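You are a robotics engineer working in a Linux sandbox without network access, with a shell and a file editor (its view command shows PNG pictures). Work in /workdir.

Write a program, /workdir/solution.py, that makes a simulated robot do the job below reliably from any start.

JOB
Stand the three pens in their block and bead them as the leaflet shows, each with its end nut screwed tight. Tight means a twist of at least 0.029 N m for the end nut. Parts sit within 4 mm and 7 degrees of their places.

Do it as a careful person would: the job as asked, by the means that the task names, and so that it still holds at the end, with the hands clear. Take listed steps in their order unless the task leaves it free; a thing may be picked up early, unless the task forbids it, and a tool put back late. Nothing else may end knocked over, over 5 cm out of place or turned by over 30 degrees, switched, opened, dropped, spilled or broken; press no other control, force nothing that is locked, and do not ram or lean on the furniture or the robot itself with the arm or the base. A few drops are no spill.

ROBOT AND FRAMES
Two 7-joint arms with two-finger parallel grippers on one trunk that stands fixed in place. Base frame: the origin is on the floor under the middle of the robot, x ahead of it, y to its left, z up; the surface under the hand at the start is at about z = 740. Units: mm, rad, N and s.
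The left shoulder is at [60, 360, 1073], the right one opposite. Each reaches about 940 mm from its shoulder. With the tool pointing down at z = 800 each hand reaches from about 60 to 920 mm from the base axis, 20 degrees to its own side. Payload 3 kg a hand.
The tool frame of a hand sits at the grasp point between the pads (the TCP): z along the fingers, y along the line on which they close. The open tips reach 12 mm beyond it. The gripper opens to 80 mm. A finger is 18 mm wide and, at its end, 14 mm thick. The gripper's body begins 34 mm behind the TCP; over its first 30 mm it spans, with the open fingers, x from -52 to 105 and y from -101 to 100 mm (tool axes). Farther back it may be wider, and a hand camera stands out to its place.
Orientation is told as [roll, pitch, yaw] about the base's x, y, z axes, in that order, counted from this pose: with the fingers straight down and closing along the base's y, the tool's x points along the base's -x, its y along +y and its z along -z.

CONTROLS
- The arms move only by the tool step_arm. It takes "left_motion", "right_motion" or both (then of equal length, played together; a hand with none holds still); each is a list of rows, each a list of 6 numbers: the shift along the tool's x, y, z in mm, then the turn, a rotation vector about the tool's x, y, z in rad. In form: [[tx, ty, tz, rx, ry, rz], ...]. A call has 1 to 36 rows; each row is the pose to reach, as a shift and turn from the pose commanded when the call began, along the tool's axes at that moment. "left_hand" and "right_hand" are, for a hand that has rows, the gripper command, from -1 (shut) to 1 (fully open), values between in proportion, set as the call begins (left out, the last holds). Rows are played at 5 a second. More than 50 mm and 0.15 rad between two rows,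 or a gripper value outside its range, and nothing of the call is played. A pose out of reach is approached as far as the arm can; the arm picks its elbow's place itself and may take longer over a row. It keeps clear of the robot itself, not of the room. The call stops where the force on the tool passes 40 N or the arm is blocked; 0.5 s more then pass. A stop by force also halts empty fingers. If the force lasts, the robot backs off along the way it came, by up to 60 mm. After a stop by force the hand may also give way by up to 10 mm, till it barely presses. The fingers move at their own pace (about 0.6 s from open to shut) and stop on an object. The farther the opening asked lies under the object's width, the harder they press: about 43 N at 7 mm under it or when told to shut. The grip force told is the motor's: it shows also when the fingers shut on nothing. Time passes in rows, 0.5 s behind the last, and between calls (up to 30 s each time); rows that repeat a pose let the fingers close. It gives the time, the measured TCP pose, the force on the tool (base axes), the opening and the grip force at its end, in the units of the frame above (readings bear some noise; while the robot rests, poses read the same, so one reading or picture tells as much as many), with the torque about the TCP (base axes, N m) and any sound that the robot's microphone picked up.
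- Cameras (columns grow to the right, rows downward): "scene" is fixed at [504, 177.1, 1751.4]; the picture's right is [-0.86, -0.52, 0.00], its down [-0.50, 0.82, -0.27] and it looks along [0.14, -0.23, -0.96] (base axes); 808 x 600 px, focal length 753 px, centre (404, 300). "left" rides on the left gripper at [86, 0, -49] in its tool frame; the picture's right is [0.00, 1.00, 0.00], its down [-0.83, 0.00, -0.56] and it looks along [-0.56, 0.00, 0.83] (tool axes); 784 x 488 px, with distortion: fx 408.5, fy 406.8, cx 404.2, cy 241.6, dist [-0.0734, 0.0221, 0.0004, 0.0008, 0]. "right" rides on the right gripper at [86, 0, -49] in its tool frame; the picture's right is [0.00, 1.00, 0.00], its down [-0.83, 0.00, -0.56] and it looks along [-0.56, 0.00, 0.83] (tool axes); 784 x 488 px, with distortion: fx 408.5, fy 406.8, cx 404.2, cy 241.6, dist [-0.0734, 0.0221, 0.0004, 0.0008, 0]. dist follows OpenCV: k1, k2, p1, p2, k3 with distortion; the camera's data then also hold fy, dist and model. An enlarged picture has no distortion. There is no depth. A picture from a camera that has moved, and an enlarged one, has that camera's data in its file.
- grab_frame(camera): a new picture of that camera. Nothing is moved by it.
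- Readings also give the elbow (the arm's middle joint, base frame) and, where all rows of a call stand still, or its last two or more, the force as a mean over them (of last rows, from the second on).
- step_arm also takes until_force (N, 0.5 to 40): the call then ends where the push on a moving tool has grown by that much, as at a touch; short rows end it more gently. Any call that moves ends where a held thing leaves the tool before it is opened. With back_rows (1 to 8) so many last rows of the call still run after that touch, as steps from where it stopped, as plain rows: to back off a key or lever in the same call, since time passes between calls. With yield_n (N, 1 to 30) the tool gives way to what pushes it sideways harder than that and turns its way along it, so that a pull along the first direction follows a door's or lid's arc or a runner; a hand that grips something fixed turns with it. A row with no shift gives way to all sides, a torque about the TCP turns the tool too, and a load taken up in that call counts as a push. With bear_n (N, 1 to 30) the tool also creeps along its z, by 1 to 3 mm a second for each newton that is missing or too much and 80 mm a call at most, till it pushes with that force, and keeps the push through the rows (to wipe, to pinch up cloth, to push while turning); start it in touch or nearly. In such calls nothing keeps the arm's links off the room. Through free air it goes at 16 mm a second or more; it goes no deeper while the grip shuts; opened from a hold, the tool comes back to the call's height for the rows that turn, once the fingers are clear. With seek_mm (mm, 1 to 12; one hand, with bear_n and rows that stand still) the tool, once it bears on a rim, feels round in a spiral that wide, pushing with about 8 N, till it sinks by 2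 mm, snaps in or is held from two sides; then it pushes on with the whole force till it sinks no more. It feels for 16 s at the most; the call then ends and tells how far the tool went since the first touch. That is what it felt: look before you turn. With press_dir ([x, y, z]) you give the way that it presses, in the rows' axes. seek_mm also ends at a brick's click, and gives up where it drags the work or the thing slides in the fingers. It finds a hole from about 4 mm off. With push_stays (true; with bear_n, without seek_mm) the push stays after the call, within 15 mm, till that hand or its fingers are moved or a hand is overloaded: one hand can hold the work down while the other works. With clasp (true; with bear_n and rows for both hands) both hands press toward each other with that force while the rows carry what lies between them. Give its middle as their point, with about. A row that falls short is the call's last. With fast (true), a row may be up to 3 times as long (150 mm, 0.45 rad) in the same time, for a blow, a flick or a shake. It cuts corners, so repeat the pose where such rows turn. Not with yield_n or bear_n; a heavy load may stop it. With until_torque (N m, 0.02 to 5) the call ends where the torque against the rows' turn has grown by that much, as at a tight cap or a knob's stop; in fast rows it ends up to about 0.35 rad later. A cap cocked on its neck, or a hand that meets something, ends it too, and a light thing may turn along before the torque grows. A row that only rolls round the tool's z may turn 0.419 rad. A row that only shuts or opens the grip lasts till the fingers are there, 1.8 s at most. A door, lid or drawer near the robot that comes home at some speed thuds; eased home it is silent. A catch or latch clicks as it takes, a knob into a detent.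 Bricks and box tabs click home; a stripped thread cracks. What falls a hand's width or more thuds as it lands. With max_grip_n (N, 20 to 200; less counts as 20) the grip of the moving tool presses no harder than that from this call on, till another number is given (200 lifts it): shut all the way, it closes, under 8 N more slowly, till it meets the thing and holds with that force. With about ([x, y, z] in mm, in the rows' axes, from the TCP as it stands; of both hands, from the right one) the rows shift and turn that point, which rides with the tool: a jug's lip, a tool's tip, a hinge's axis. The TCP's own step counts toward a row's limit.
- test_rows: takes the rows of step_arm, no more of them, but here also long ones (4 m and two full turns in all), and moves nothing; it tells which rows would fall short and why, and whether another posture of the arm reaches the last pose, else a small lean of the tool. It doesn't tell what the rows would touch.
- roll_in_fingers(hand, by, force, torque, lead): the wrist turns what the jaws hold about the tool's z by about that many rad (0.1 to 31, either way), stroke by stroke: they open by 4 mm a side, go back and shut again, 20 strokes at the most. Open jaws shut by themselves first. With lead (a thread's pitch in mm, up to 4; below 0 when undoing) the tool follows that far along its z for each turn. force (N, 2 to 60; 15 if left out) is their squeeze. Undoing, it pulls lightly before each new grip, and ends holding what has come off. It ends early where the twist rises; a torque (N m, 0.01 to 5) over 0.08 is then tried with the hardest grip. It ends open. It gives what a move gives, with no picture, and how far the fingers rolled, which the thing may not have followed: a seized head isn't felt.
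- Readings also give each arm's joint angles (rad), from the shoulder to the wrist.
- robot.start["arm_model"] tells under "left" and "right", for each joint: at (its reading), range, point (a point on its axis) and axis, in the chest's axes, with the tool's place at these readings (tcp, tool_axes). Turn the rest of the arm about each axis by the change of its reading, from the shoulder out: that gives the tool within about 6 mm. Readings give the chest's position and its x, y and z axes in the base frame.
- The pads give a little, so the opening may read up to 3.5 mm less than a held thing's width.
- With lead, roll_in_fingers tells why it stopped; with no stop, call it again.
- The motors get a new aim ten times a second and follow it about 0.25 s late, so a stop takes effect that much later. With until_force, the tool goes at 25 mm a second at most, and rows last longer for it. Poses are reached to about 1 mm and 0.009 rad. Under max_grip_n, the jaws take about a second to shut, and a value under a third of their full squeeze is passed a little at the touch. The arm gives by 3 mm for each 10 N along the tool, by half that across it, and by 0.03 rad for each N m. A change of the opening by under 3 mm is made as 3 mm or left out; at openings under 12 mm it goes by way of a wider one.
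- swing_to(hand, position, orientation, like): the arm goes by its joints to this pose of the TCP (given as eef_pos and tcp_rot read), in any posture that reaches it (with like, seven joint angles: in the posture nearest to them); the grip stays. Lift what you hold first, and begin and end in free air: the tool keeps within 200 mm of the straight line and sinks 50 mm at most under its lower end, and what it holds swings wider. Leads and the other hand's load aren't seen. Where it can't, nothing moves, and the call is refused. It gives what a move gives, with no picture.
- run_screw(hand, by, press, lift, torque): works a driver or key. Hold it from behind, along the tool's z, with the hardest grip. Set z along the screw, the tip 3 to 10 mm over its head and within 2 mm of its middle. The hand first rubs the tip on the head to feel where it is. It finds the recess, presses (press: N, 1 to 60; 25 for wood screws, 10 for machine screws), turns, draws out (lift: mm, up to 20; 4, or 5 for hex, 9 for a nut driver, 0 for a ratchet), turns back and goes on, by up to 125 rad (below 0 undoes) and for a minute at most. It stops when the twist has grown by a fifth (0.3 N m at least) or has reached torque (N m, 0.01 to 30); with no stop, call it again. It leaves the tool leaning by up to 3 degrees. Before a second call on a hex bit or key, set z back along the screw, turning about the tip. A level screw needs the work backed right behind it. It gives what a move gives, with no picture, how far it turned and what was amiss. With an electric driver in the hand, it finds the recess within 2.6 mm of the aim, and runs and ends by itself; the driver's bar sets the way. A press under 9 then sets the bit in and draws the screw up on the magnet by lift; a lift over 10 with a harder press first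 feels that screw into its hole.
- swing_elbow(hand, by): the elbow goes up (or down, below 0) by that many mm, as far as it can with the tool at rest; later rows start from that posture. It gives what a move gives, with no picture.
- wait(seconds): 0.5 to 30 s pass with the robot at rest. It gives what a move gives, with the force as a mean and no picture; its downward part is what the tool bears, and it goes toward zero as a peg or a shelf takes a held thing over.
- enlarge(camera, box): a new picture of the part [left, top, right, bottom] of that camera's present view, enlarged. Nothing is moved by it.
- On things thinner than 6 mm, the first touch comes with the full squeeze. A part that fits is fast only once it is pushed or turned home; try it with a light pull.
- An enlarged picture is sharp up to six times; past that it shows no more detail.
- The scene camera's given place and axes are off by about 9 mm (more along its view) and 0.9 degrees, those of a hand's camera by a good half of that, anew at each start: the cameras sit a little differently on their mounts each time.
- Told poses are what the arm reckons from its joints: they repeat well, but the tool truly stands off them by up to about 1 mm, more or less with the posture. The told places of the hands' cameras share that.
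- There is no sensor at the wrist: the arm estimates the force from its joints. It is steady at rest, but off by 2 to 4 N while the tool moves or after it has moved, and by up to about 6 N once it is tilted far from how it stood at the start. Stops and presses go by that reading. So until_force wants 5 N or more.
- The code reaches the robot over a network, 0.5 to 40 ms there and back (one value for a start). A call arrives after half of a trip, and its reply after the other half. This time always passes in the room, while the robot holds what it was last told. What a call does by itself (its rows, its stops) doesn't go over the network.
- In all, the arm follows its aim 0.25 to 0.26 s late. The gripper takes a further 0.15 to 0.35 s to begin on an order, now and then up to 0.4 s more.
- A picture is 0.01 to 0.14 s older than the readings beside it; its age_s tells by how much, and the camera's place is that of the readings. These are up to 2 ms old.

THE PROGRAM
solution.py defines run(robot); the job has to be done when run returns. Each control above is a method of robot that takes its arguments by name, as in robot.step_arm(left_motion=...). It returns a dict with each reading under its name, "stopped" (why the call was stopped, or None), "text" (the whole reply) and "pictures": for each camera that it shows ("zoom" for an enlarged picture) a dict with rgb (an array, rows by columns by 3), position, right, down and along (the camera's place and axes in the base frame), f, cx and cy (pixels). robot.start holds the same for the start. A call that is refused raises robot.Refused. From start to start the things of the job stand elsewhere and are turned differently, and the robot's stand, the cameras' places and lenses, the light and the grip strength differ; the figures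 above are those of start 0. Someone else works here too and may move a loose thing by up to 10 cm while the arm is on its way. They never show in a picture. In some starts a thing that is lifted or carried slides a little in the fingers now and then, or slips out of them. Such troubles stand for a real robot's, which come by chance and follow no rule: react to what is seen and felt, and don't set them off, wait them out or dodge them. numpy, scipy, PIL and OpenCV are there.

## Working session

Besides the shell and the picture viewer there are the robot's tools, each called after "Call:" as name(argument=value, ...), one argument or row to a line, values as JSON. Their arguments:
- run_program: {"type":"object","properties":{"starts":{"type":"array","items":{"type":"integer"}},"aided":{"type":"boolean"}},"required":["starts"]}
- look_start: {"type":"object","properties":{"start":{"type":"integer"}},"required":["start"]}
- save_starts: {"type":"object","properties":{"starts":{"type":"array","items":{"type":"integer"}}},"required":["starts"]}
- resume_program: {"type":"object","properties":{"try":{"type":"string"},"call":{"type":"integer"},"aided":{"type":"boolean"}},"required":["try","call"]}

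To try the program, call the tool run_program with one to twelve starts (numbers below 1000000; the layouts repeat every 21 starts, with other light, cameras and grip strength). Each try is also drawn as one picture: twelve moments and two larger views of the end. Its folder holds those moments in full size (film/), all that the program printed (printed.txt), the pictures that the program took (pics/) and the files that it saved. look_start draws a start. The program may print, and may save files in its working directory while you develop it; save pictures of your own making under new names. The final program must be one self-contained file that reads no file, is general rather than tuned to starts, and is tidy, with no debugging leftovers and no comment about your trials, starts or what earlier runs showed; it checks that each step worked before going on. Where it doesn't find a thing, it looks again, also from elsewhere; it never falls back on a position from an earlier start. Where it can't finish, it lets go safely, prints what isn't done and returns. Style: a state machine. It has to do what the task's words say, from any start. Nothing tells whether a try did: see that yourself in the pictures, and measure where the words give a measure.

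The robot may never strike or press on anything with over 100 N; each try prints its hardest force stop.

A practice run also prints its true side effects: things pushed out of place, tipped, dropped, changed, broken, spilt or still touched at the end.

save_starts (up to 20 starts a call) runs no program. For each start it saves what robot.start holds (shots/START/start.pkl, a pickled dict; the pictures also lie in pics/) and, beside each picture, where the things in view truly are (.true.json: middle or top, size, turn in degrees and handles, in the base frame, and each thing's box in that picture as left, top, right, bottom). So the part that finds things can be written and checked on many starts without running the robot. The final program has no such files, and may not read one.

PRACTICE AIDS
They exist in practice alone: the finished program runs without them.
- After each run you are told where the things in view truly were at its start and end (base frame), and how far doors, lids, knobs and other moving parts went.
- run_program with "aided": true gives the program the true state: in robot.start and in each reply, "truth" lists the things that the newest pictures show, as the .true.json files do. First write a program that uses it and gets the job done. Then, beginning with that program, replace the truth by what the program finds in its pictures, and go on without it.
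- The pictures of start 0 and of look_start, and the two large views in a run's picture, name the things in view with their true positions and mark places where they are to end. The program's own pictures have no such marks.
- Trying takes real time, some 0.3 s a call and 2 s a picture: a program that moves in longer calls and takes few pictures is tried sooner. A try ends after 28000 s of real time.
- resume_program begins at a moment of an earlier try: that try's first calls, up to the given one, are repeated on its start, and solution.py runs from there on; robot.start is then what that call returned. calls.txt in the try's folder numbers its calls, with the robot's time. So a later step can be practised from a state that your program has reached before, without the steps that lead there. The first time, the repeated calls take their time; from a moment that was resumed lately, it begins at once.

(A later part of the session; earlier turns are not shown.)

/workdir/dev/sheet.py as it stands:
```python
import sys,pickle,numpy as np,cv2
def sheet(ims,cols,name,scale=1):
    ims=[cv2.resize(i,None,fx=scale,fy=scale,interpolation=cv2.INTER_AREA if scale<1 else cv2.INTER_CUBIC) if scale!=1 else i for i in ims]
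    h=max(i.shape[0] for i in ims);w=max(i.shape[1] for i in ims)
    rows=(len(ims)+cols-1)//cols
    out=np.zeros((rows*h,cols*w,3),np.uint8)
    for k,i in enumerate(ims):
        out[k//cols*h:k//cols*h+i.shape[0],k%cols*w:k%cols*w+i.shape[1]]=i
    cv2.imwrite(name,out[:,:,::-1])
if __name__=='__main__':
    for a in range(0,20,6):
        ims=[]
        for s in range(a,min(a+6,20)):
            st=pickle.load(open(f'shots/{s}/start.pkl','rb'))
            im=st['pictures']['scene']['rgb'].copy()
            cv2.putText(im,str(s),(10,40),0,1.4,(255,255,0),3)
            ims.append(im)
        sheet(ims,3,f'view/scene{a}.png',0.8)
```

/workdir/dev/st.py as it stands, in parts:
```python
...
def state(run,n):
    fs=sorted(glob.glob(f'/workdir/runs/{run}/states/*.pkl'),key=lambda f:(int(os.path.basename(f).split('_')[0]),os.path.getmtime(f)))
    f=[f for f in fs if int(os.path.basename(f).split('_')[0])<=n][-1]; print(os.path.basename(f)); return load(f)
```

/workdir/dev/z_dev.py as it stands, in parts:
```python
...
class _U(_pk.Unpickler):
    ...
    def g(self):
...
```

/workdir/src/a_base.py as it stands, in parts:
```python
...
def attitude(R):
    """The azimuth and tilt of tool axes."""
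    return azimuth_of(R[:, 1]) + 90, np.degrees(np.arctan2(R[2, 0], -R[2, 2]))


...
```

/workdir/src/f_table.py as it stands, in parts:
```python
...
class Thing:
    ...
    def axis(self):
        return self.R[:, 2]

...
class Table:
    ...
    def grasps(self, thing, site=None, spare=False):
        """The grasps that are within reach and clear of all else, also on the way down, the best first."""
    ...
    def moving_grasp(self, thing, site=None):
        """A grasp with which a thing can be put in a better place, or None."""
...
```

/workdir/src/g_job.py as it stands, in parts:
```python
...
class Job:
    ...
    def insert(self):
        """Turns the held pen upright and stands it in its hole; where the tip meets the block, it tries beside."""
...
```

```bash
cd /workdir; sed -n 345,700p src/g_job.py
```

```text
                centre, azimuth, score = find_bar(chart.share(pen.colour) * table.free, 62, 11, 12)
                pen.p = None
                if score > 0.3:
                    self.identify_pen(pen, at_height(centre, TABLE + 14), azimuth)
                if pen.p is None:
                    return self.miss(f"the {pen}")
                table.free &= distance_to_line(GRID, pen.p[:2], pen.point(PEN_LENGTH)[:2]) > 12
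        if not any(pen.moves for pen in table.pens) and sum(pen.axis for pen in table.pens) @ table.cradle.R[:, 1] < 0:
            table.cradle.R = turn(UP * np.pi) @ table.cradle.R
        return self.find_parts

    def find_parts(self):
        """Finds the beads by their colours, then the nuts and any bead in the shade as things that stand out."""
        chart, unplaced = Chart(self.overview, TABLE + 14), [part for part in self.table.parts if not part.placed]
        beads, odd = [part for part in unplaced if part.kind != "nut"], chart.seen - chart.share("table", "wood")
        self.search(beads, chart.share, 8)
        self.search([part for part in unplaced if part.kind == "nut"], lambda colour: odd, 5)
        self.search([bead for bead in beads if bead.p is None], lambda colour: odd, 8)
        missing = [f"the {part}" for part in unplaced if part.p is None]
        if missing:
            return self.miss(", ".join(missing))
        self.misses = 0
        return self.choose

    def miss(self, what):
        print(f"Not found: {what}")
        self.misses += 1
        return self.survey if self.misses < 2 * len(SURVEYS) else self.finish

    def choose(self):
        """Picks the next step: first room is made, then the pens and their parts follow in the leaflet's order."""
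        table, block, parts = self.table, self.table.block, self.table.loose(self.table.parts)
        table.site = (block.p, block.R) if any(pen.placed for pen in table.pens) else table.choose_site()
        if table.site is None:
            grasps = (grasp for grasp in table.grasps(block, spare=True) if table.dragging(grasp) is not None)
            return self.errand(next(grasps, None) if block.moves < MOST_MOVES else None, self.drag_block)
        if any(map(table.wedged, parts)):
            return self.prise
        awkward = [part for part in parts if not table.threading_grasp(part, table.site)]
        grasp = self.first_to_move(awkward) or self.first_to_move(sum(map(table.blocking, awkward), []))
        if grasp:
            return self.errand(grasp, self.set_down)
        if table.site[0] is not block.p:
            footprint = balls_of("block", *table.site)
            in_the_way = [part for part in parts if gap_on_table(part.balls(), footprint) < 5]
            return self.errand(self.first_to_move(in_the_way or [block]), self.set_down)
        pens = sorted(table.loose(table.from_the_right()), key=lambda pen: not any(table.grasps(pen)))
        if pens or parts:
            return self.errand_for(*pens, *parts)
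        return self.check_all if all(pen.tight for pen in table.pens) else self.hold_pen

    def errand_for(self, thing, *others):
        """Sets out to bring a pen or part to its place or, where it can't be gripped for that, to make room."""
        table = self.table
        grasp = table.threading_grasp(thing) if isinstance(thing, Part) else next(table.grasps(thing), None)
        if grasp and isinstance(thing, Part):
            return self.errand(grasp, self.thread)
        if grasp:
            clearing = self.first_to_move(table.under_hand(grasp, *grasp.pose(table.seat(thing), table.approach())))
            return self.errand(clearing, self.set_down) if clearing else self.errand(grasp, self.insert)
        grasp = self.first_to_move([thing] + [other for other in others if room_at(thing.anchor, other.balls()) < 38])
        if grasp is None and isinstance(thing, Part) and table.behind_block(thing):
            return self.draw_block
        if grasp is None and thing.leeway < MOST_LEEWAY:
            thing.leeway += 3
            return self.choose
        return self.errand(grasp, self.set_down)

    def first_to_move(self, things):
        """A grasp for the first of some things that can be put in a better place, or None."""
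        grasps = (self.table.moving_grasp(thing) for thing in things if thing.moves < MOST_MOVES)
        return next(filter(None, grasps), None)

    def errand(self, grasp, purpose):
        if grasp is None:
            raise Setback("there is no way to take hold of the next thing")
        self.grasp, self.purpose = grasp, purpose
        return self.fetch

    def prise(self):
        """Tips a wedged bead off its peg by closing the fingers between the bead's top and the next peg."""
        bead = next(filter(self.table.wedged, self.table.loose(self.table.parts)))
        if bead.moves >= MOST_MOVES:
            print(f"The {bead} stays stuck on the board.")
            return self.finish
        arm, p, R, span = self.table.prising(bead)
        bead.p, bead.moves = None, bead.moves + 1
        self.use(arm).grip(span + 9)
        arm.travel(p + 20 * UP, R)
        arm.settle(p + 20 * UP)
        if not arm.move(p - 8 * UP, R, until_force=8, pace=1.5) or arm.p[2] > p[2] + 3:
            raise Setback(f"the fingers did not get down beside the {bead}")
        for opening in span - np.array([6, 11, 15, 19, 23]):
            arm.play(np.tile([0, 0, 0.5, 0, 0, 0], (4, 1)), opening, max_grip_n=200)
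            if opening < span - 10 and arm.width < opening + 2:
                break
        arm.move(arm.p + LIFT * UP, pace=8)
        self.let_go(arm)
        return self.survey

    def fetch(self):
        """Hovers over a thing, checks that it is still there, and grips it."""
        plan, arm, thing = self.grasp, self.grasp.arm, self.grasp.thing
        shape = SHAPES[thing.kind]
        self.use(arm).grip(plan.opening)
        arm.travel(plan.p + (150 if thing.kind == "block" else HOVER) * UP, plan.R)
        p, thing.p = thing.p, None
        if in_sight(p + thing.R @ shape.middle, arm.p, arm.R, self.table.obstacles()):
            views = [arm.look(p + shape.corners @ thing.R.T, 8)]
            p, _, agreement = locate(shape, views, p, [thing.R], (4, 4, 0), [2, 2, 0.3, 0, 0, 0])
            if agreement < AGREEMENT[thing.kind] - 0.05:
                raise Setback(f"the {thing} is not where it was")
        goal = p - plan.R @ plan.offset
        arm.go(goal + LIFT * UP, plan.R, rest=1)
        on_board = isinstance(thing, Part) and self.table.floor_under(p) > TABLE
        self.board_seen = self.agreement_of(self.table.board, arm) if on_board else 0
        hindered = arm.move(goal, plan.R, until_force=10) and arm.p[2] > goal[2] + 2.5
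        if not hindered:
            arm.settle(goal)
            arm.grip(0, max_grip_n=25 if isinstance(thing, Part) else 200)
        if hindered or not holds(arm, plan.width):
            arm.shunned += [(plan.p, plan.R)] * (thing.kind != "block")
            raise Setback(f"the fingers did not get hold of the {thing}")
        thing.p, thing.moves = p, thing.moves + 1
        self.grasp = arm.load = Grasp(arm, thing, arm.p, arm.R)
        self.grasp.offset[1] = 0
        return self.purpose if self.purpose == self.drag_block else self.lift

    def lift(self):
        """Notes how the thing sits in the fingers, lifts it and checks that it alone has come up."""
        grasp, arm, thing = self.grasp, self.grasp.arm, self.grasp.thing
        if grasp.shape:
            slid, _, agreement = self.in_hand(grasp)
            if agreement > AGREEMENT[thing.kind] and thing.kind == "pen":
                grasp.offset += slid
            elif agreement > AGREEMENT[thing.kind] and norm(slid) < 3:
                grasp.bias = slid
        arm.go(grasp.p + LIFT * UP, pace=4 if self.board_seen else 15, rest=1)
        if self.board_seen > 0.3 and self.agreement_of(self.table.board, arm) < 0.7 * self.board_seen:
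            raise Setback(f"the board comes up with the {thing}")
        self.check_hold(grasp)
        return self.purpose

    def set_down(self):
        """Sets the held thing down in a better place and looks how it has come to lie."""
        grasp, thing = self.grasp, self.grasp.thing
        pose = self.table.setting_down(grasp)
        if pose is None:
            raise Setback(f"there is no room for the {thing}")
        self.lower(grasp, *pose)
        if thing.kind == "block":
            thing.p, thing.R = at_height(thing.p, TABLE), turn(UP * np.radians(azimuth_of(thing.R[:, 0])))
            self.measure_block()
        elif thing.kind == "pen":
            centre, thing.p = thing.point(50), None
            self.identify_pen(thing, at_height(centre, TABLE + 10), azimuth_of(thing.axis))
        else:
            spot, thing.p = thing.p, None
            self.identify_parts(spot, [thing], [])
        return self.survey if thing.p is None else self.choose

    def insert(self):
        """Turns the held pen upright and stands it in its hole; where the tip meets the block, it tries beside."""
        grasp, arm, pen, table = self.grasp, self.grasp.arm, self.grasp.thing, self.table
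        approach = table.approach()
        for p, R in table.turning_poses(grasp):
            if arm.is_at(p, arm.R):
                arm.swing(p, R)
            else:
                self.carry(grasp, p, R)
                arm.go(p, R)
        p, R = grasp.pose(table.seat(pen) + (HOLE_DEPTH + 20) * UP - 25 * heading(approach), approach)
        self.carry(grasp, p, R)
        arm.go(p, R, rest=1)
        if self.agreement_of(table.block, arm) < AGREEMENT["block"] - 0.15:
            raise Setback("the block is not where it was")
        mouth = table.seat(pen) + HOLE_DEPTH * UP
        for shift in (0, 0, 5, -5):
            self.check_hold(grasp)
            arm.go(*grasp.pose(mouth + 20 * UP, approach))
            p, R = grasp.pose(mouth + 4 * UP + shift * heading(approach), approach)
            arm.go(p, R)
            arm.settle(p)
            if arm.move(p - (4 + INSERT_DEPTH) * UP, R, until_force=7, pace=4) and grasp.place[2] < mouth[2] - 6:
                if arm.move(p - (4 + INSERT_DEPTH) * UP, R, until_force=6, pace=3):     # the barrel rests on the rim
                    arm.play(np.zeros((3, 6)), bear_n=9, seek_mm=2, press_dir=(-UP @ arm.R).tolist())
            if mouth[2] - grasp.place[2] > INSERT_DEPTH - 6:
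                break
            arm.go(at_height(arm.p, p[2] + 16), pace=8, rest=1)
        else:
            raise Setback(f"the {pen} does not go into its hole")
        pen.p = None
        arm.grip(grasp.opening)
        arm.move(arm.p + 12 * UP)
        self.let_go(arm)
        views = arm.stereo(at_height(arm.p, mouth[2] + 66), arm.R, NARROW_BASE, None)
        self.fit_block(views)
        pen.placed = has_colour(views, table.seat(pen) + 63 * UP, pen.colour) and self.sight(pen, views, 0, 2)
        if not pen.placed:
            raise Setback(f"the {pen} does not stand in its hole")
        print(f"The {pen} stands.")
        return self.choose

    def thread(self):
        """Takes the held bead or nut over its pen's rod, lowers it along the rod and lets it go."""
        grasp, arm, part = self.grasp, self.grasp.arm, self.grasp.thing
        pen, layer, half = part.pen, part.layer, HALF_HEIGHT[part.kind]
        for attempt in range(3):
            azimuth = self.table.threading_azimuth(grasp)
            if azimuth is None or abs(grasp.upright_tilt) > 45:
                return self.set_down
            p, R = grasp.viewing_pose(self.table.seat(pen), azimuth)
            self.carry(grasp, p - NARROW_BASE * R[:, 1], R)
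            span = self.table.seat(pen) + np.outer((SEATS[layer] - 30, PEN_LENGTH), UP)
            if not self.sight(pen, arm.stereo(p, R, NARROW_BASE, span, 14), layer, 2):
                raise Setback(f"the rod of the {pen} is not where it was")
            self.check_hold(grasp)
            arm.go(*grasp.pose(pen.point(PEN_LENGTH + half + 14), azimuth))
            p, R = grasp.pose(pen.point(PEN_LENGTH + half + 3), azimuth)
            arm.go(p, R)
            arm.settle(p)
            end, _ = grasp.pose(pen.point(part.release), azimuth)
            stopped = arm.move(end, R, until_force=7, pace=1.5 if part.kind == "nut" else 4)
            if not stopped or grasp.place[2] - pen.point(PEN_LENGTH)[2] < (7 if part.kind == "nut" else -5):
                break
            lowest = arm.p
            arm.go(lowest + 12 * UP, rest=1)
            if layer and not self.shows_on(pen, layer - 1, [arm.look(pen.point(SEATS[layer - 1]), 22)]):
                arm.go(lowest + UP, pace=3)         # the pen came along, so the part is on its rod after all
                break
            arm.go(p + 15 * UP)
        else:
            raise Setback(f"the {part} does not go onto the rod")
        part.p = None
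        self.let_go(arm)
        part.placed = self.shows_on(pen, layer, [arm.look(pen.point(SEATS[layer]), 22)])
        if not part.placed:
            raise Setback(f"the {part} does not show on the {pen}")
        print(f"The {part} is on the {pen}.")
        return self.choose

    def drag_block(self):
        """Slides the empty block, held by an end, to where a hand can lift it."""
        shift = self.table.dragging(self.grasp)
        if shift is None:
            raise Setback("there is no room for the block")
        self.slide_block(self.grasp.arm, shift)
        return self.survey

    def draw_block(self):
        """Draws the block by its middle pen toward the robot, away from a part that no hand can get at."""
        self.grip_barrel(self.table.pens[1])
        self.left.grip(0, max_grip_n=200)           # in a light grip the block would tip instead of sliding
        self.slide_block(self.left, -DRAW * heading(self.table.approach()))
        return self.survey

    def hold_pen(self):
        """The left hand holds the next pen whose nut is loose."""
        self.grip_barrel(self.table.next_to_tighten())
        return self.tighten

    def tighten(self):
        """The right hand runs the nut down in long strokes, then turns it till the twist is reached."""
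        pen, right = self.table.next_to_tighten(), self.right
        nut = self.table.seat(pen) + SEATS[3] * UP
        R = tool(azimuth_of(nut - right.shoulder))
        p = nut + 46 * UP + 25 * R[:, 1]
        right.grip(22)
        right.travel(p + NARROW_BASE * R[:, 1], R)
        nut, _, agreement = locate(SHAPES["nut"], right.stereo(p, R, -NARROW_BASE, nut, 20), nut, [np.eye(3)],
                                   (7, 7, 3), [2, 2, 1.5, 0, 0, 0])
        if agreement < AGREEMENT["nut"] - 0.05:
            raise Setback(f"the nut does not show on the {pen}")
        right.go(nut + 40 * UP, R)
        right.roll(STROKE_START - right.joints[6])
        level = tool(attitude(right.R)[0])
        right.go(nut + 6.5 * UP, level, pace=10)
        right.settle(nut + 6.5 * UP)
        for stroke in range(STROKES):
            right.grip(0, max_grip_n=20)
            self.check_width(right, pen.parts[3], WIDTH["nut"])
            if stroke == 0:
                right.play([[0, 0, 1, 0, 0, 0]])
            right.roll(STROKE)
            right.grip(22)
            right.roll(-STROKE if stroke < STROKES - 1 else -STROKE / 2)
        for _ in range(8):
            reply = right.read(self.robot.roll_in_fingers(hand="right", by=6.3, force=15, torque=TWIST, lead=PITCH))
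            if "twist" in (reply["stopped"] or "") and reply["fingers rolled"] < 0.5:
                break
        else:
            raise Setback(f"the nut on the {pen} does not get tight")
        pen.tight = True
        print(f"The nut on the {pen} is tight.")
        right.go(at_height(right.p, SWING_Z - 20))
        self.let_go(self.left)
        return self.choose

    def check_all(self):
        """Looks at each pen once more."""
        for pen in self.table.pens:
            self.review(pen)
        if not all(part.placed for part in self.table.parts):
            raise Setback("not all of the parts show on the pens")
        return self.finish

    def recover(self):
        """Frees the hands and has the table surveyed again."""
        for arm in (self.right, self.left):
            self.put_back(arm)
            self.let_go(arm)
            arm.park()
        return self.survey

    def finish(self):
        """Takes the hands clear and tells what is not done."""
        steps = (self.put_back, self.put_down, self.let_go, Arm.park)
        for arm, step in itertools.product((self.right, self.left), steps):
            try:
                step(arm)
            except (Setback, self.robot.Refused) as trouble:
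                print(f"While leaving: {trouble}")
        undone = []
        for pen in self.table.pens:
            lacking = ", ".join(str(part) for part in pen.parts if not part.placed)
            if not pen.placed or lacking or not pen.tight:
                fault = "does not stand" if not pen.placed else f"lacks its {lacking}" if lacking else "has a loose nut"
                undone.append(f"the {pen} {fault}")
        print("Not done: " + "; ".join(undone) if undone else "The three pens are beaded and their nuts are tight.")


def run(robot):
    job = Job(robot)
    job.run(job.survey)
```

```bash
cd /workdir; cat dev/st.py dev/lg.py; ls runs/056_start133/states | sort -n | tail -90 | tr '\n' ' '; grep -n "yellow" runs/056_start133/dev_log.txt | grep -v " loc " | head -30
```

```text
# load a saved state offline
import sys,gzip,pickle,glob; sys.path.insert(0,'/workdir/dev')
from rv import *
class FR:
    class Refused(Exception): pass
def load(path):
    rb=FR()
    class U(pickle.Unpickler):
        def persistent_load(s,k): return rb if k=='robot' else None if k=='view' else globals()[k]
    job,small=U(gzip.open(path)).load(); rb.start=small
    for t in [job.table.block] + job.table.pens + job.table.parts: vars(t).setdefault('fumbles', 0); vars(t).setdefault('leeway', 0); vars(t).setdefault('stuck', False)
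    return job
def state(run,n):
    fs=sorted(glob.glob(f'/workdir/runs/{run}/states/*.pkl'),key=lambda f:(int(os.path.basename(f).split('_')[0]),os.path.getmtime(f)))
    f=[f for f in fs if int(os.path.basename(f).split('_')[0])<=n][-1]; print(os.path.basename(f)); return load(f)
#!/usr/bin/env python3
import sys,re,glob
# lg.py run_start from to [regex]
d=glob.glob('/workdir/runs/'+sys.argv[1].replace('_','_start'))[0]
lo,hi=int(sys.argv[2]),int(sys.argv[3]); rx=sys.argv[4] if len(sys.argv)>4 else ''
on=False
for l in open(d+'/dev_log.txt'):
    m=re.match(r'\[(\d+) ',l)
    if m: on=lo<=int(m[1])<=hi
    if on and re.search(rx,l):
        l=re.sub(r'\s+',' ',l).replace('[ ','[').replace(' ]',']').replace('-0. ','0 ').replace('. ',' ').replace('.]',']').replace('axis [0 0 100]','up').replace(' bead','').replace('moved','mv').replace('agree ','').replace('locate','loc').replace('recognise','rec').replace(' tilt',' t')
        print(l[:int(sys.argv[5]) if len(sys.argv)>5 else 200])
597_set_down.pkl 606_choose.pkl 606_fetch.pkl 616_lift.pkl 617_set_down.pkl 619_recover.pkl 625_survey.pkl 656_choose.pkl 656_fetch.pkl 666_lift.pkl 667_set_down.pkl 679_choose.pkl 679_fetch.pkl 689_lift.pkl 692_insert.pkl 723_choose.pkl 723_fetch.pkl 731_lift.pkl 734_insert.pkl 767_choose.pkl 767_fetch.pkl 777_lift.pkl 780_set_down.pkl 792_choose.pkl 792_fetch.pkl 802_lift.pkl 805_insert.pkl 837_choose.pkl 837_fetch.pkl 849_lift.pkl 852_thread.pkl 893_recover.pkl 903_survey.pkl 945_choose.pkl 945_fetch.pkl 955_lift.pkl 958_thread.pkl 974_choose.pkl 974_fetch.pkl 982_lift.pkl 985_thread.pkl 1001_choose.pkl 1001_fetch.pkl 1009_lift.pkl 1012_thread.pkl 1054_recover.pkl 1063_survey.pkl 1104_choose.pkl 1104_fetch.pkl 1115_lift.pkl 1118_set_down.pkl 1129_choose.pkl 1129_fetch.pkl 1138_lift.pkl 1141_thread.pkl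 1158_choose.pkl 1158_fetch.pkl 1165_lift.pkl 1168_thread.pkl 1185_choose.pkl 1185_fetch.pkl 1198_lift.pkl 1201_thread.pkl 1217_choose.pkl 1217_fetch.pkl 1227_lift.pkl 1230_thread.pkl 1244_choose.pkl 1244_recover.pkl 1249_survey.pkl 1285_choose.pkl 1285_recover.pkl 1288_survey.pkl 1322_choose.pkl 1322_recover.pkl 1325_survey.pkl 1359_choose.pkl 1359_recover.pkl 1362_survey.pkl 1396_choose.pkl 1396_recover.pkl 1399_survey.pkl 1433_choose.pkl 1433_recover.pkl 1436_survey.pkl 1470_choose.pkl 1470_recover.pkl 1473_survey.pkl 1507_choose.pkl 1507_finish.pkl 27:[132 170s]   locate 2 [596.5  50.7 751.9] moved [ 0.5 -0.1 -0.3] axis [  0.  -0. 100.] agree 0.93 | yellow round bead err [-0.5 -0.3  1.9] tilt 0
28:[132 170s]   recognise round [596.5  50.7 751.9] moved [-3.5  0.7 -1.1] axis [  0.  -0. 100.] agree 0.93 | yellow round bead err [-0.5 -0.3  1.9] tilt 0
69:[232 291s] fetch yellow round bead left [596.5  50.7 753.5] [150.   0.] off [0.  0.  1.6]
70:[236 299s]   locate 1 [596.5  50.8 752. ] moved [-0.   0.1  0.1] axis [  0.  -0. 100.] agree 0.90 | yellow round bead err [-0.5 -0.2  2. ] tilt 0
73:[242 305s]   locate 1 [596.7  51.1 751.6] moved [-0.   0.  -0.3] axis [  0.2   0.5 100. ] agree 0.83 | yellow round bead err [-0.3  0.1  1.6] tilt 0
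74:[244 306s]   locate 1 [596.3  50.9 781.8] moved [-0.1 -0.  -0. ] axis [  1.1   0.5 100. ] agree 0.84 | yellow round bead err [-0.7 -0.1  1.8] tilt 0
75:[244 306s] set_down yellow round bead left [596.4  51.3 753. ] [149.9  -0.1] off [-0.4  0.   1. ]
76:[256 321s]   locate 2 [726.   60.  751.8] moved [-0.2  0.2  0.3] axis [  0.   0. 100.] agree 0.91 | yellow round bead err [-1.   0.   1.8] tilt 0
77:[256 321s]   recognise round [726.   60.  751.8] moved [-0.2  0.2 -0.5] axis [  0.   0. 100.] agree 0.91 | yellow round bead err [-1.   0.   1.8] tilt 0
114:[346 446s]   locate 2 [662.1  86.2 751.7] moved [ 0.1 -0.1 -0.1] axis [-44.7  84.7  28.7] agree 0.93 | yellow round bead err [-0.9  0.2  1.7] tilt 73
115:[346 446s]   recognise round [662.1  86.2 751.7] moved [ 0.1  2.2 -1.3] axis [-44.7  84.7  28.7] agree 0.93 | yellow round bead err [-0.9  0.2  1.7] tilt 73
117:[346 446s] fetch yellow round bead left [661.8  86.1 755.1] [207.8 -12. ] off [0.4 0.  3.4]
118:[352 458s]   locate 1 [662.1  86.  751.8] moved [-0.1 -0.3  0. ] axis [-44.7  84.7  28.7] agree 0.96 | yellow round bead err [-0.9 -0.   1.8] tilt 73
121:[356 463s]   locate 1 [662.   86.  751.8] moved [-0. -0.  0.] axis [-45.2  84.7  27.8] agree 0.98 | yellow round bead err [-1.  -0.   1.8] tilt 74
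122:[358 464s]   locate 1 [661.8  85.9 781.8] moved [-0. -0.  0.] axis [-45.2  84.7  28. ] agree 0.92 | yellow round bead err [-1.2 -0.1  1.8] tilt 74
123:[358 464s] set_down yellow round bead left [661.9  85.9 755.1] [207.8 -11.9] off [0.5 0.  3.3]
124:[370 480s]   locate 2 [662.  260.7 751.3] moved [-0.2 -0.2  0.3] axis [-58.3   0.2  81.2] agree 0.82 | yellow round bead err [ 0.  -0.3  1.3] tilt 73
125:[370 480s]   recognise round [662.  260.7 751.3] moved [-3.4  0.6 -0.1] axis [-58.3   0.2  81.2] agree 0.82 | yellow round bead err [ 0.  -0.3  1.3] tilt 73
127:[370 480s] fetch yellow round bead left [662.  260.7 753.5] [179.8   0. ] off [0.  0.  2.2]
128:[374 487s]   locate 1 [662.2 260.9 751.4] moved [0.1 0.2 0. ] axis [-58.3   0.2  81.2] agree 0.78 | yellow round bead err [ 0.2 -0.1  1.4] tilt 73
131:[380 493s]   locate 1 [662.1 260.8 751.8] moved [-0.   0.   0.5] axis [-62.5   0.2  78. ] agree 0.49 | yellow round bead err [ 0.1 -0.2  1.8] tilt 73
132:[382 495s]   locate 1 [662.3 260.2 781. ] moved [-0.  -0.1  0.4] axis [-47.5   0.2  88. ] agree 0.60 | yellow round bead err [ 0.3 -0.8  1. ] tilt 73
133:[382 495s] set_down yellow round bead left [661.8 260.8 753.6] [179.8  -0. ] off [-0.4  0.   2.2]
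134:[393 507s]   locate 2 [677.3 267.4 752. ] moved [ 0.7  0.2 -1.5] axis [ 95.2 -21.   22.1] agree 0.84 | yellow round bead err [-0.7 -0.6  2. ] tilt 107
135:[393 507s]   recognise round [677.3 267.4 752. ] moved [12.9  7.6 -1.5] axis [ 95.2 -21.   22.1] agree 0.84 | yellow round bead err [-0.7 -0.6  2. ] tilt 107
136:[400 518s]   locate 2 [678.5 267.4 751.7] moved [ 0.4 -0.   0.2] axis [ 37.2 -88.7  27.5] agree 0.90 | yellow round bead err [ 0.5 -0.6  1.7] tilt 107
137:[400 518s]   recognise round [678.5 267.4 751.7] moved [ 1.1 -0.  -0.2] axis [ 37.2 -88.7  27.5] agree 0.90 | yellow round bead err [ 0.5 -0.6  1.7] tilt 107
139:[400 518s] fetch yellow round bead left [678.4 267.7 755.1] [112.8 -12. ] off [ 0.4 -0.   3.4]
140:[405 530s]   locate 1 [677.8 268.1 751.8] moved [-0.6  0.7  0.1] axis [ 37.2 -88.7  27.5] agree 0.90 | yellow round bead err [-0.2  0.1  1.8] tilt 107
143:[410 535s]   locate 1 [678.  268.2 751.6] moved [-0.   0.  -0.2] axis [ 37.2 -87.9  29.8] agree 0.85 | yellow round bead err [-0.   0.2  1.6] tilt 107
```

```bash
cd /workdir; python3 dev/lg.py 056_133 400 660 "yellow|SETBACK" 170; cat > /tmp/t.py <<'E'
import sys; sys.path.insert(0,'dev')
from st import *
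job=state('056_start133',1244); t=job.table
for p in t.parts: print(p,p.placed,p.moves,p.leeway,None if p.p is None else p.p.round(1),p.axis.round(2))
y=t.pens[0].parts[2]
print([ (g.arm.name if hasattr(g.arm,'name') else g.arm.sign, np.round(attitude(g.R)), g.righting_tilt) for g in list(t.grasps(y))[:10]])
print(t.moving_grasp(y))
E
python3 /tmp/t.py; sed -n 1,103p src/e_survey.py | grep -n "def "; sed -n 1,173p src/c_view.py | grep -n "def "
```

```text
[400 518s] loc 2 [678.5 267.4 751.7] mv [0.4 0 0.2] axis [37.2 -88.7 27.5] 0.90 | yellow round err [0.5 -0.6 1.7] t 107 
[400 518s] rec round [678.5 267.4 751.7] mv [1.1 0 -0.2] axis [37.2 -88.7 27.5] 0.90 | yellow round err [0.5 -0.6 1.7] t 107 
[400 518s] fetch yellow round left [678.4 267.7 755.1] [112.8 -12] off [0.4 0 3.4] 
[405 530s] loc 1 [677.8 268.1 751.8] mv [-0.6 0.7 0.1] axis [37.2 -88.7 27.5] 0.90 | yellow round err [-0.2 0.1 1.8] t 107 
[410 535s] loc 1 [678 268.2 751.6] mv [0 0 -0.2] axis [37.2 -87.9 29.8] 0.85 | yellow round err [0 0.2 1.6] t 107 
[412 536s] loc 1 [677.4 267.9 782.1] mv [0 0 0.1] axis [37.1 -87.9 30.1] 0.89 | yellow round err [-0.6 0.9 2.1] t 107 
[412 536s] set_down yellow round left [677.7 268.9 755.1] [112.7 -11.9] off [-0.1 0 3.4] 
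[424 552s] loc 2 [665.1 318.5 751.3] mv [-0.1 0.1 0.1] axis [-62.5 0.3 78.1] 0.84 | yellow round err [0.1 -0.5 1.3] t 107 
[424 552s] rec round [665.1 318.5 751.3] mv [-0.1 -0.7 -0.7] axis [-62.5 0.3 78.1] 0.84 | yellow round err [0.1 -0.5 1.3] t 107 
[424 552s] fetch yellow round left [664.6 318.5 755.4] [179.7 -15] off [0.5 0 4.1] 
[428 560s] loc 1 [664.9 318.5 751.4] mv [-0.2 0 0.1] axis [-62.5 0.3 78.1] 0.66 | yellow round err [-0.1 -0.5 1.4] t 107 
[433 566s] loc 1 [664.9 318.7 751.5] mv [0 0 0] axis [-62.8 0.3 77.8] 0.56 | yellow round err [-0.1 -0.3 1.5] t 106 
[435 567s] loc 1 [665 318.8 781.7] mv [0 0 0.2] axis [-63.8 0.3 77] 0.52 | yellow round err [-1 -0.2 1.7] t 106 
[435 567s] set_down yellow round left [664 318.7 755.8] [179.7 -15.1] off [0.3 0 4.5] 
[447 582s] loc 2 [668.5 313.6 752.4] mv [0.2 -0.1 0.1] axis [-60.4 -1.7 79.7] 0.81 | yellow round err [-1.5 -0.4 2.4] t 73 
[447 582s] rec round [668.5 313.6 752.4] mv [4.5 -8.3 0.1] axis [-60.4 -1.7 79.7] 0.81 | yellow round err [-1.5 -0.4 2.4] t 73 
[447 582s] fetch yellow round left [668.3 313.6 754.9] [181.6 -10] off [0.2 0 2.4] 
[451 589s] loc 1 [668 313.7 752.5] mv [-0.5 0.1 0] axis [-60.4 -1.7 79.7] 0.70 | yellow round err [-2 -0.3 2.5] t 73 
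[457 595s] loc 1 [668.1 313.2 752.4] mv [0 0 -0] axis [-59.6 -1.7 80.3] 0.51 | yellow round err [-1.9 0.2 2.4] t 74 
[459 596s] loc 1 [667.4 313.1 782.7] mv [0 0 0.4] axis [-60.5 -1.7 79.6] 0.44 | yellow round err [-2.6 0.1 1.7] t 76 
[459 596s] SETBACK the yellow round does not sit well in the fingers 
[504 652s] loc 2 [672.7 309.4 751.8] mv [-0.1 0.2 0] axis [-57 -4.1 82] 0.78 | yellow round err [-1.3 -0.6 1.8] t 73 
[504 652s] rec round [672.7 309.4 751.8] mv [0.7 1.4 -1.2] axis [-57 -4.1 82] 0.78 | yellow round err [-1.3 -0.6 1.8] t 73 
[619 803s] SETBACK the left arm did not get to [636 38 822]: stopped in row 5 (left hand): the held thing left the tool; the commanded pose is now the measured one 
1244_recover.pkl
white round bead True 2 0 None [-0.  0.  1.]
blue barrel bead True 1 0 None [-0. -0.  1.]
orange round bead True 3 0 None [0. 0. 1.]
red diamond bead True 2 0 None [-0.  0.  1.]
white diamond bead True 7 0 None [-0.  0.  1.]
purple barrel bead True 1 0 None [ 0. -0.  1.]
yellow round bead False 6 9 [672.7 309.4 751.8] [-0.57 -0.04  0.82]
green round bead False 1 0 [644.6 219.8 751.5] [0. 0. 1.]
pink diamond bead False 0 0 [ 651.5 -120.9  758.6] [-0. -0.  1.]
steel nut False 1 0 [ 726.3 -257.7  749.4] [0. 0. 1.]
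steel nut False 0 0 [ 768.5 -190.5  756.5] [0. 0. 1.]
steel nut False 0 0 [ 723.9 -137.4  756.9] [0. 0. 1.]
[(1, array([184., -25.]), np.float64(9.87440576668881)), (1, array([184., -20.]), np.float64(14.87440576668881)), (1, array([184., -15.]), np.float64(19.87440576668881)), (1, array([184., -10.]), np.float64(24.87440576668881)), (1, array([184.,  -5.]), np.float64(29.87440576668881)), (1, array([184.,   0.]), np.float64(34.87440576668881)), (1, array([184.,   5.]), np.float64(39.874405766688824)), (1, array([184.,  10.]), np.float64(44.874405766688824)), (1, array([ 4., 10.]), np.float64(-24.87440576668881)), (1, array([ 4., 15.]), np.float64(-19.87440576668881))]
<rv.Grasp object at 0x7fb68f8a99f0>
18:def balance(views):
26:def coloured(rgb, colour):
35:def has_colour(views, centre, colour):
42:def cell_of(point):
46:def depth_in(mask):
51:def main_hull(mask, least):
66:    def __init__(self, views, z):
73:    def share(self, *colours):
79:def find_bar(share, length, width, rim, step=5):
93:def find_spots(share, radius, least):
8:    def __init__(self, picture, arm):
17:    def f(self):
21:    def axes(self):
25:    def eye(self):
28:    def project(self, points):
32:    def onto(self, pixels, z):
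37:    def scale(self, point):
41:    def shows(self, points):
53:    def colours(self, points):
57:    def image(self, blur):
64:    def edge_field(self, blur):
75:def sample(image, pixels):
86:def lathe(profile, count=24):
92:def cuboid(x, y, z):
99:    def __init__(self, solids, rims=(), step=1.0):
104:    def outline(self, view, p, R):
126:def find_edges(view, points, normals, reach, tint=None):
140:def fit(shape, views, p, R, spread, reaches, tint=None, calibrate=False):
```

```bash
cd /workdir; sed -n 80,173p src/c_view.py; cat src/d_shapes.py
```

```text
    values = cv2.remap(image, flat, None, cv2.INTER_LINEAR, borderMode=cv2.BORDER_REPLICATE)
    return values.reshape((-1,) + image.shape[2:])[:count].reshape(pixels.shape[:-1] + image.shape[2:])


# ------------------------------------------------------------------------------------------------ shapes

def lathe(profile, count=24):
    """Points of a solid of revolution about z, from (radius, height) pairs."""
    angles = np.arange(count) * 2 * np.pi / count
    return np.vstack([np.c_[r * np.cos(angles), r * np.sin(angles), np.full(count, z)] for r, z in profile])


def cuboid(x, y, z):
    return np.array(list(itertools.product(x, y, z)), float)


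class Shape:
    """Convex solids, whose outlines show, and rims: circles that show from the side (+z or -z) they face."""

    def __init__(self, solids, rims=(), step=1.0):
        self.solids, self.rims, self.step = solids, rims, step
        self.corners = cuboid(*zip(np.vstack(solids).min(axis=0), np.vstack(solids).max(axis=0)))
        self.middle = self.corners.mean(axis=0)

    def outline(self, view, p, R):
        """Points on the edges that the view should show, and their outward normals in the picture."""
        facing = unit(view.eye - p) @ R[:, 2]
        points, normals = [], []
        for piece in self.solids + [rim for rim, side in self.rims if side * facing > 0.3]:
            placed = piece @ R.T + p
            pixels = view.project(placed)
            start = cv2.convexHull(pixels.astype(np.float32), returnPoints=False).ravel()
            end = np.roll(start, -1)
            edge = pixels[end] - pixels[start]
            length = norm(edge) / view.scale((placed[start] + placed[end]) / 2) + 1e-6
            total = np.cumsum(length)
            along = np.arange(self.step / 2, total[-1], self.step)
            i = np.searchsorted(total, along)
            share = ((total[i] - along) / length[i])[:, None]
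            points.append(placed[start[i]] * share + placed[end[i]] * (1 - share))
            normals.append(unit(np.c_[edge[i, 1], -edge[i, 0]]))
        points, normals = np.vstack(points), np.vstack(normals)
        shown = view.shows(points)
        return points[shown], normals[shown]


def find_edges(view, points, normals, reach, tint=None):
    """Offsets (mm) along the normals to the strongest edges; with a tint, to where that tint ends."""
    scale = view.scale(points)
    offsets = np.linspace(-reach, reach, 21)
    image = view.image(np.median(scale) * reach / 8)
    line = sample(image, view.project(points)[:, None] + offsets[:, None] * (normals * scale[:, None])[:, None])
    change = line[:, 2:] - line[:, :-2]
    strength = norm(change) if tint is None else np.maximum(-change @ tint, 1e-6)
    best = np.clip((strength * (1 - 0.4 * (offsets[1:-1] / reach) ** 2)).argmax(axis=1), 1, 17)
    before, peak, after = (strength[np.arange(len(best)), best + k] for k in (-1, 0, 1))
    fine = np.clip((before - after) / (2 * np.minimum(before - 2 * peak + after, -1e-6)), -1, 1)
    return (best + fine - 9) * reach / 10


def fit(shape, views, p, R, spread, reaches, tint=None, calibrate=False):
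    """Moves a shape till its outline lies on the pictures' edges.

    The spread tells how far the pose may be off: three shifts and three turns, in base axes. With calibrate, the
    camera's mount is fitted too. Returns the pose and the share of the outline that found an edge.
    """
    arm = views[0].arm
    spread = np.r_[spread, MOUNT_SPREAD * calibrate] + 1e-6
    moved = np.r_[np.zeros(6), arm.mount * calibrate]
    for reach in reaches:
        middle, slopes, offsets = p + R @ shape.middle, [np.zeros((0, 13))], [np.zeros(0)]
        for view in views:
            points, normals = shape.outline(view, p, R)
            if len(points):
                rays = (points - view.eye) @ view.axes
                radial = (normals * rays[:, :2]).sum(axis=1)
                across = np.c_[normals, -radial / rays[:, 2]]
                outward = across @ view.axes.T
                slopes.append(np.c_[outward, np.cross(points - middle, outward), -across, -np.cross(rays, across),
                                    radial])
                offsets.append(find_edges(view, points, normals, reach, tint if reach > 1.5 else None))
        slopes, offsets = np.vstack(slopes), np.concatenate(offsets)
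        step = np.zeros(13)
        for width in (reach, reach / 2, reach / 4, reach / 6):
            weight = 1 / (1 + ((offsets - slopes @ step) / width) ** 2) ** 2 / (0.1 + reach ** 2 / 4)
            step = np.linalg.solve(slopes.T @ (slopes * weight[:, None]) + np.diag(spread ** -2),
                                   slopes.T @ (weight * offsets) - moved / spread ** 2)
        moved += step
        R = turn(step[3:6]) @ R
        p = middle + step[:3] - R @ shape.middle
        if calibrate:
            arm.mount = moved[6:].copy()
    return p, R, (np.abs(offsets - slopes @ step) < reach / 3).sum() / max(len(offsets), 20)


def match(shape, views, p, turns, span, step):
    """Tries each orientation at all shifts within a span along x, y and z; each view may be off by a step.

    Returns the best place and orientation, and how well the outline agrees with the edges there (0 to 1).
    """
    counts = np.ceil(np.divide(span, step)).astype(int)
    shifts = (np.indices(2 * counts + 1).reshape(3, -1).T - counts) * np.divide(span, np.maximum(counts, 1))
    middle, layers = p + turns[0] @ shape.middle, []
    for view in views:
        pitch = view.scale(middle) * step
        cells = (view.project(middle + shifts) - view.project(middle)) / pitch
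        low = np.floor(cells.min(axis=0)) - 1
        lattice = np.indices(np.int32(np.ceil(cells.max(axis=0)) - low + 2)).T + low
        layers.append((view, view.edge_field(pitch / 2), lattice * pitch, cells - low))
    best = (-np.inf, p, turns[0], 0.0)
    for R in turns:
        totals, count = np.zeros(len(shifts)), 0
        for view, field, moves, cells in layers:
            points, normals = shape.outline(view, middle - R @ shape.middle, R)
            if len(points):
                doubled = np.float32(np.c_[normals[:, 0] ** 2 - normals[:, 1] ** 2, 2 * normals.prod(axis=1)])
                edges = sample(field, np.float32(view.project(points)) + np.float32(moves[:, :, None]))
                scores = edges.reshape(*moves.shape[:2], -1) @ doubled.ravel()
                totals += sample(0.1 * scores + 0.9 * cv2.dilate(scores, np.ones((3, 3))), cells)
                count += len(points)
        if totals.max() - 0.3 * count > best[0]:
            place = middle + shifts[totals.argmax()] - R @ shape.middle
            best = (totals.max() - 0.3 * count, place, R, totals.max() / max(count, 20))
    return best[1:]


def locate(shape, views, p, turns, span, spread):
    """The pose of a shape that lies within a span of p in one of some orientations, and its agreement."""
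    p, R, _ = match(shape, views, p, turns, span, shape.step)
    p, R, _ = fit(shape, views, p, R, spread, np.geomspace(1.5 * shape.step, 0.3 * shape.step + 0.2, 5))
    return p, R, match(shape, views, p, [R], (0, 0, 0), max(0.4, 0.4 * shape.step))[2]


def pointing(axis):
    """An orientation whose z is the given axis."""
    pivot = np.cross(UP, axis)
    return turn(unit(pivot + [1e-9, 0, 0]) * np.arctan2(norm(pivot), axis[2]))


def bead_shape(half_profile):
    rims = [(lathe([(r, side * z)]), side) for r, z in ((2.8, 10), (1.7, 8.9)) for side in (1, -1)]
    return Shape([lathe([(r, side * z) for r, z in half_profile for side in (1, -1)])], rims, 0.8)


def slab_shape(x, y, z, rims=()):
    """A wooden slab with eased edges, standing on its origin."""
    return Shape([np.vstack([cuboid((-x, x), (-y, y), (0.9, z - 0.5)),
                             cuboid((-x, x), (0.6 - y, y - 0.6), (0.4, z))])], rims, 3.0)


def rod(start):
    return lathe([(1.0, start), (1.0, PEN_LENGTH - 0.6), (0.5, PEN_LENGTH)], 12)


HOLE_PITCH, BLOCK_SIZE, BOARD_SIZE = 70.0, np.array([210.0, 64.0, 46.0]), np.array([195.6, 151.6, 8.0])
PEGS, PEG_TOP = cuboid((-72, -24, 24, 72), (-50, 0, 50), (0,)), 17.5
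CRADLE_SIZE = np.array([149.0, 90.0, 6.5])
SUPPORTS = cuboid((-50.5, 0, 50.5), (-23, 30), (0,))    # the pens' rods point along the cradle's y
PEN_LENGTH, BARREL_END, PEN_SEAT, HOLE_DEPTH = 148.0, 82.0, 8.0, 38.0
SEATS = (92.0, 112.0, 132.0, 151.0)                 # from the pen's tip to the middles of its beads and its nut
SHAPES = {
    "block": slab_shape(105, 32, 46, [(lathe([(5.8, 46)]) + [k * HOLE_PITCH, 0, 0], 1) for k in (-1, 0, 1)]),
    "board": slab_shape(*BOARD_SIZE / [2, 2, 1]),
    "cradle": slab_shape(*CRADLE_SIZE / [2, 2, 1]),
    "round": bead_shape([(10.8, 0), (10.56, 2.2), (9.9, 4.25), (8.9, 6.1), (7.5, 7.7), (5.7, 9), (3.3, 10)]),
    "diamond": bead_shape([(11.2, 1.4), (4.5, 10)]),
    "barrel": bead_shape([(8.7, 0), (8.2, 7.7), (6.5, 10)]),
    "nut": Shape([lathe([(5.8, -8), (6.5, -7.3), (6.5, 1.4), (5.3, 5.5), (2.8, 7.4), (0.3, 8)])],
                 [(lathe([(2.8, -8)]), -1)], 0.5),
    "pen": Shape([lathe([(0.6, -1), (4.6, 11), (5.5, 18), (5.5, BARREL_END)]), rod(BARREL_END)],
                 [(lathe([(5.5, BARREL_END)]), 1)], 1.5),
    "collar": Shape([lathe([(5.5, BARREL_END - 4), (5.5, BARREL_END)], 48), lathe([(1, BARREL_END), (1, 104)], 12)],
                    [(lathe([(5.5, BARREL_END)], 48), 1)], 0.5),
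}
LEANS = [turn(lean) for lean in sorted(cuboid(range(-4, 5), range(-4, 5), (0,)) * 0.015, key=norm)[:57]]


def resting_turns(kind):
    """The orientations other than upright in which a bead or nut can lie."""
    if kind == "nut":
        return [pointing(heading(a)) for a in range(0, 360, 10)]
    index = np.arange(8, 330)
    heights = 1 - index / 330
    return [pointing(heading(137.508 * i) * np.sqrt(1 - z * z) + z * UP) for i, z in zip(index, heights)]


def recognise(kind, views, p):
    """The pose of a bead or nut near a place, however it lies, and its agreement."""
    shape, turns = SHAPES[kind], resting_turns(kind)
    p, R, _ = match(shape, views, p, [np.eye(3)] + turns[::1 if kind == "nut" else 9], (11, 11, 8), shape.step)
    p, R, _ = match(shape, views, p, [np.eye(3)] + turns, (1.2, 1.2, 1.6), 0.45)
    swivel = [0, 0, 0] if R[2, 2] > 0.99 else [0, 0, 0.2] if kind == "nut" else [0.1, 0.1, 0.1]
    return locate(shape, views, p, [R], (0, 0, 0), [1, 1, 2] + swivel)
```

```bash
cd /workdir; cat dev/rv.py; sed -n '366,371p;420,425p;444,448p' runs/056_start133/calls.txt | cut -c1-200
```

```text
# views of a run
import sys,pickle,glob,os,numpy as np,cv2
sys.path.insert(0,'/workdir/dev')
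from sheet import sheet
for f in sorted(glob.glob('/workdir/src/[a-y]_*.py')): exec(compile(open(f).read(),f,'exec'))
np.set_printoptions(precision=2, suppress=True, linewidth=170)
class FA: pass
class Run:
    def __init__(s,name):
        s.d=glob.glob('/workdir/runs/'+name+'*')[0] if not os.path.isdir('/workdir/runs/'+name) else '/workdir/runs/'+name
        s.P=pickle.load(open(s.d+'/pics.pkl','rb'))
        s.files=sorted(glob.glob(s.d+'/pics/*_zoom.png'),key=lambda f:int(os.path.basename(f).split('_')[0]))
        s.files=s.files[1:] if s.P[0]["n"]>100 and len(s.files)==len(s.P)+1 else s.files
    def view(s,i):
        d=s.P[i]; v=View.__new__(View); a=FA(); a.mount=d['mount'].copy(); a.gains=d['gains']; a.side=d['side']
        v.arm=a; v.rgb=cv2.imread(s.files[i])[:,:,::-1].copy(); v.told_f=d['f']; v.centre=d['centre']; v.size=np.array(v.rgb.shape[1::-1])
        v.told=d['told']; v.p=d['p']; v.R=d['R']; v.opening=d['opening']; v.images={}; v.fields={}; v.n=d['n']; v.i=i
        return v
    def at(s,n,k=1):
        """the last k views up to call n"""
        idx=[i for i,d in enumerate(s.P) if d['n']<=n][-k:]
        return [s.view(i) for i in idx]
def draw(v,shape,p,R,im=None,col=(0,255,0)):
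    im=v.rgb.copy() if im is None else im
    X,n=shape.outline(v,p,R)
    for u in v.project(X): cv2.circle(im,(int(round(u[0]*8)),int(round(u[1]*8))),8,col,-1,cv2.LINE_AA,3)
    return im
def show(ims,cols=2,sc=0.5,name='a'): sheet(ims,cols,f'/workdir/view/{name}.png',sc)
if __name__=='__main__':
    r=Run(sys.argv[1]); ims=[]
    for a in sys.argv[4:]:
        n,k=(a.split(':')+['1'])[:2]
        for v in r.at(int(n),int(k)):
            im=v.rgb.copy(); cv2.putText(im,str(v.n),(5,25),0,0.9,(255,255,0),2); ims.append(im)
    show(ims,int(sys.argv[2]),float(sys.argv[3]))
366 477.7 s step_arm
367 478.6 s step_arm
368 478.6 s enlarge
369 480.2 s step_arm
370 480.2 s enlarge
371 484.5 s step_arm
420 548.8 s swing_to
421 550.1 s step_arm
422 550.1 s enlarge
423 551.6 s step_arm
424 551.6 s enlarge
425 556.1 s step_arm
444 580.5 s step_arm
445 580.5 s enlarge
446 582.0 s step_arm
447 582.0 s enlarge
448 586.4 s step_arm
```

```bash
cd /workdir; python3 dev/rv.py 056_start133 4 0.45 346:2 370:2 393:2 400:2 424:2 447:2
```

```text
(no output)
```

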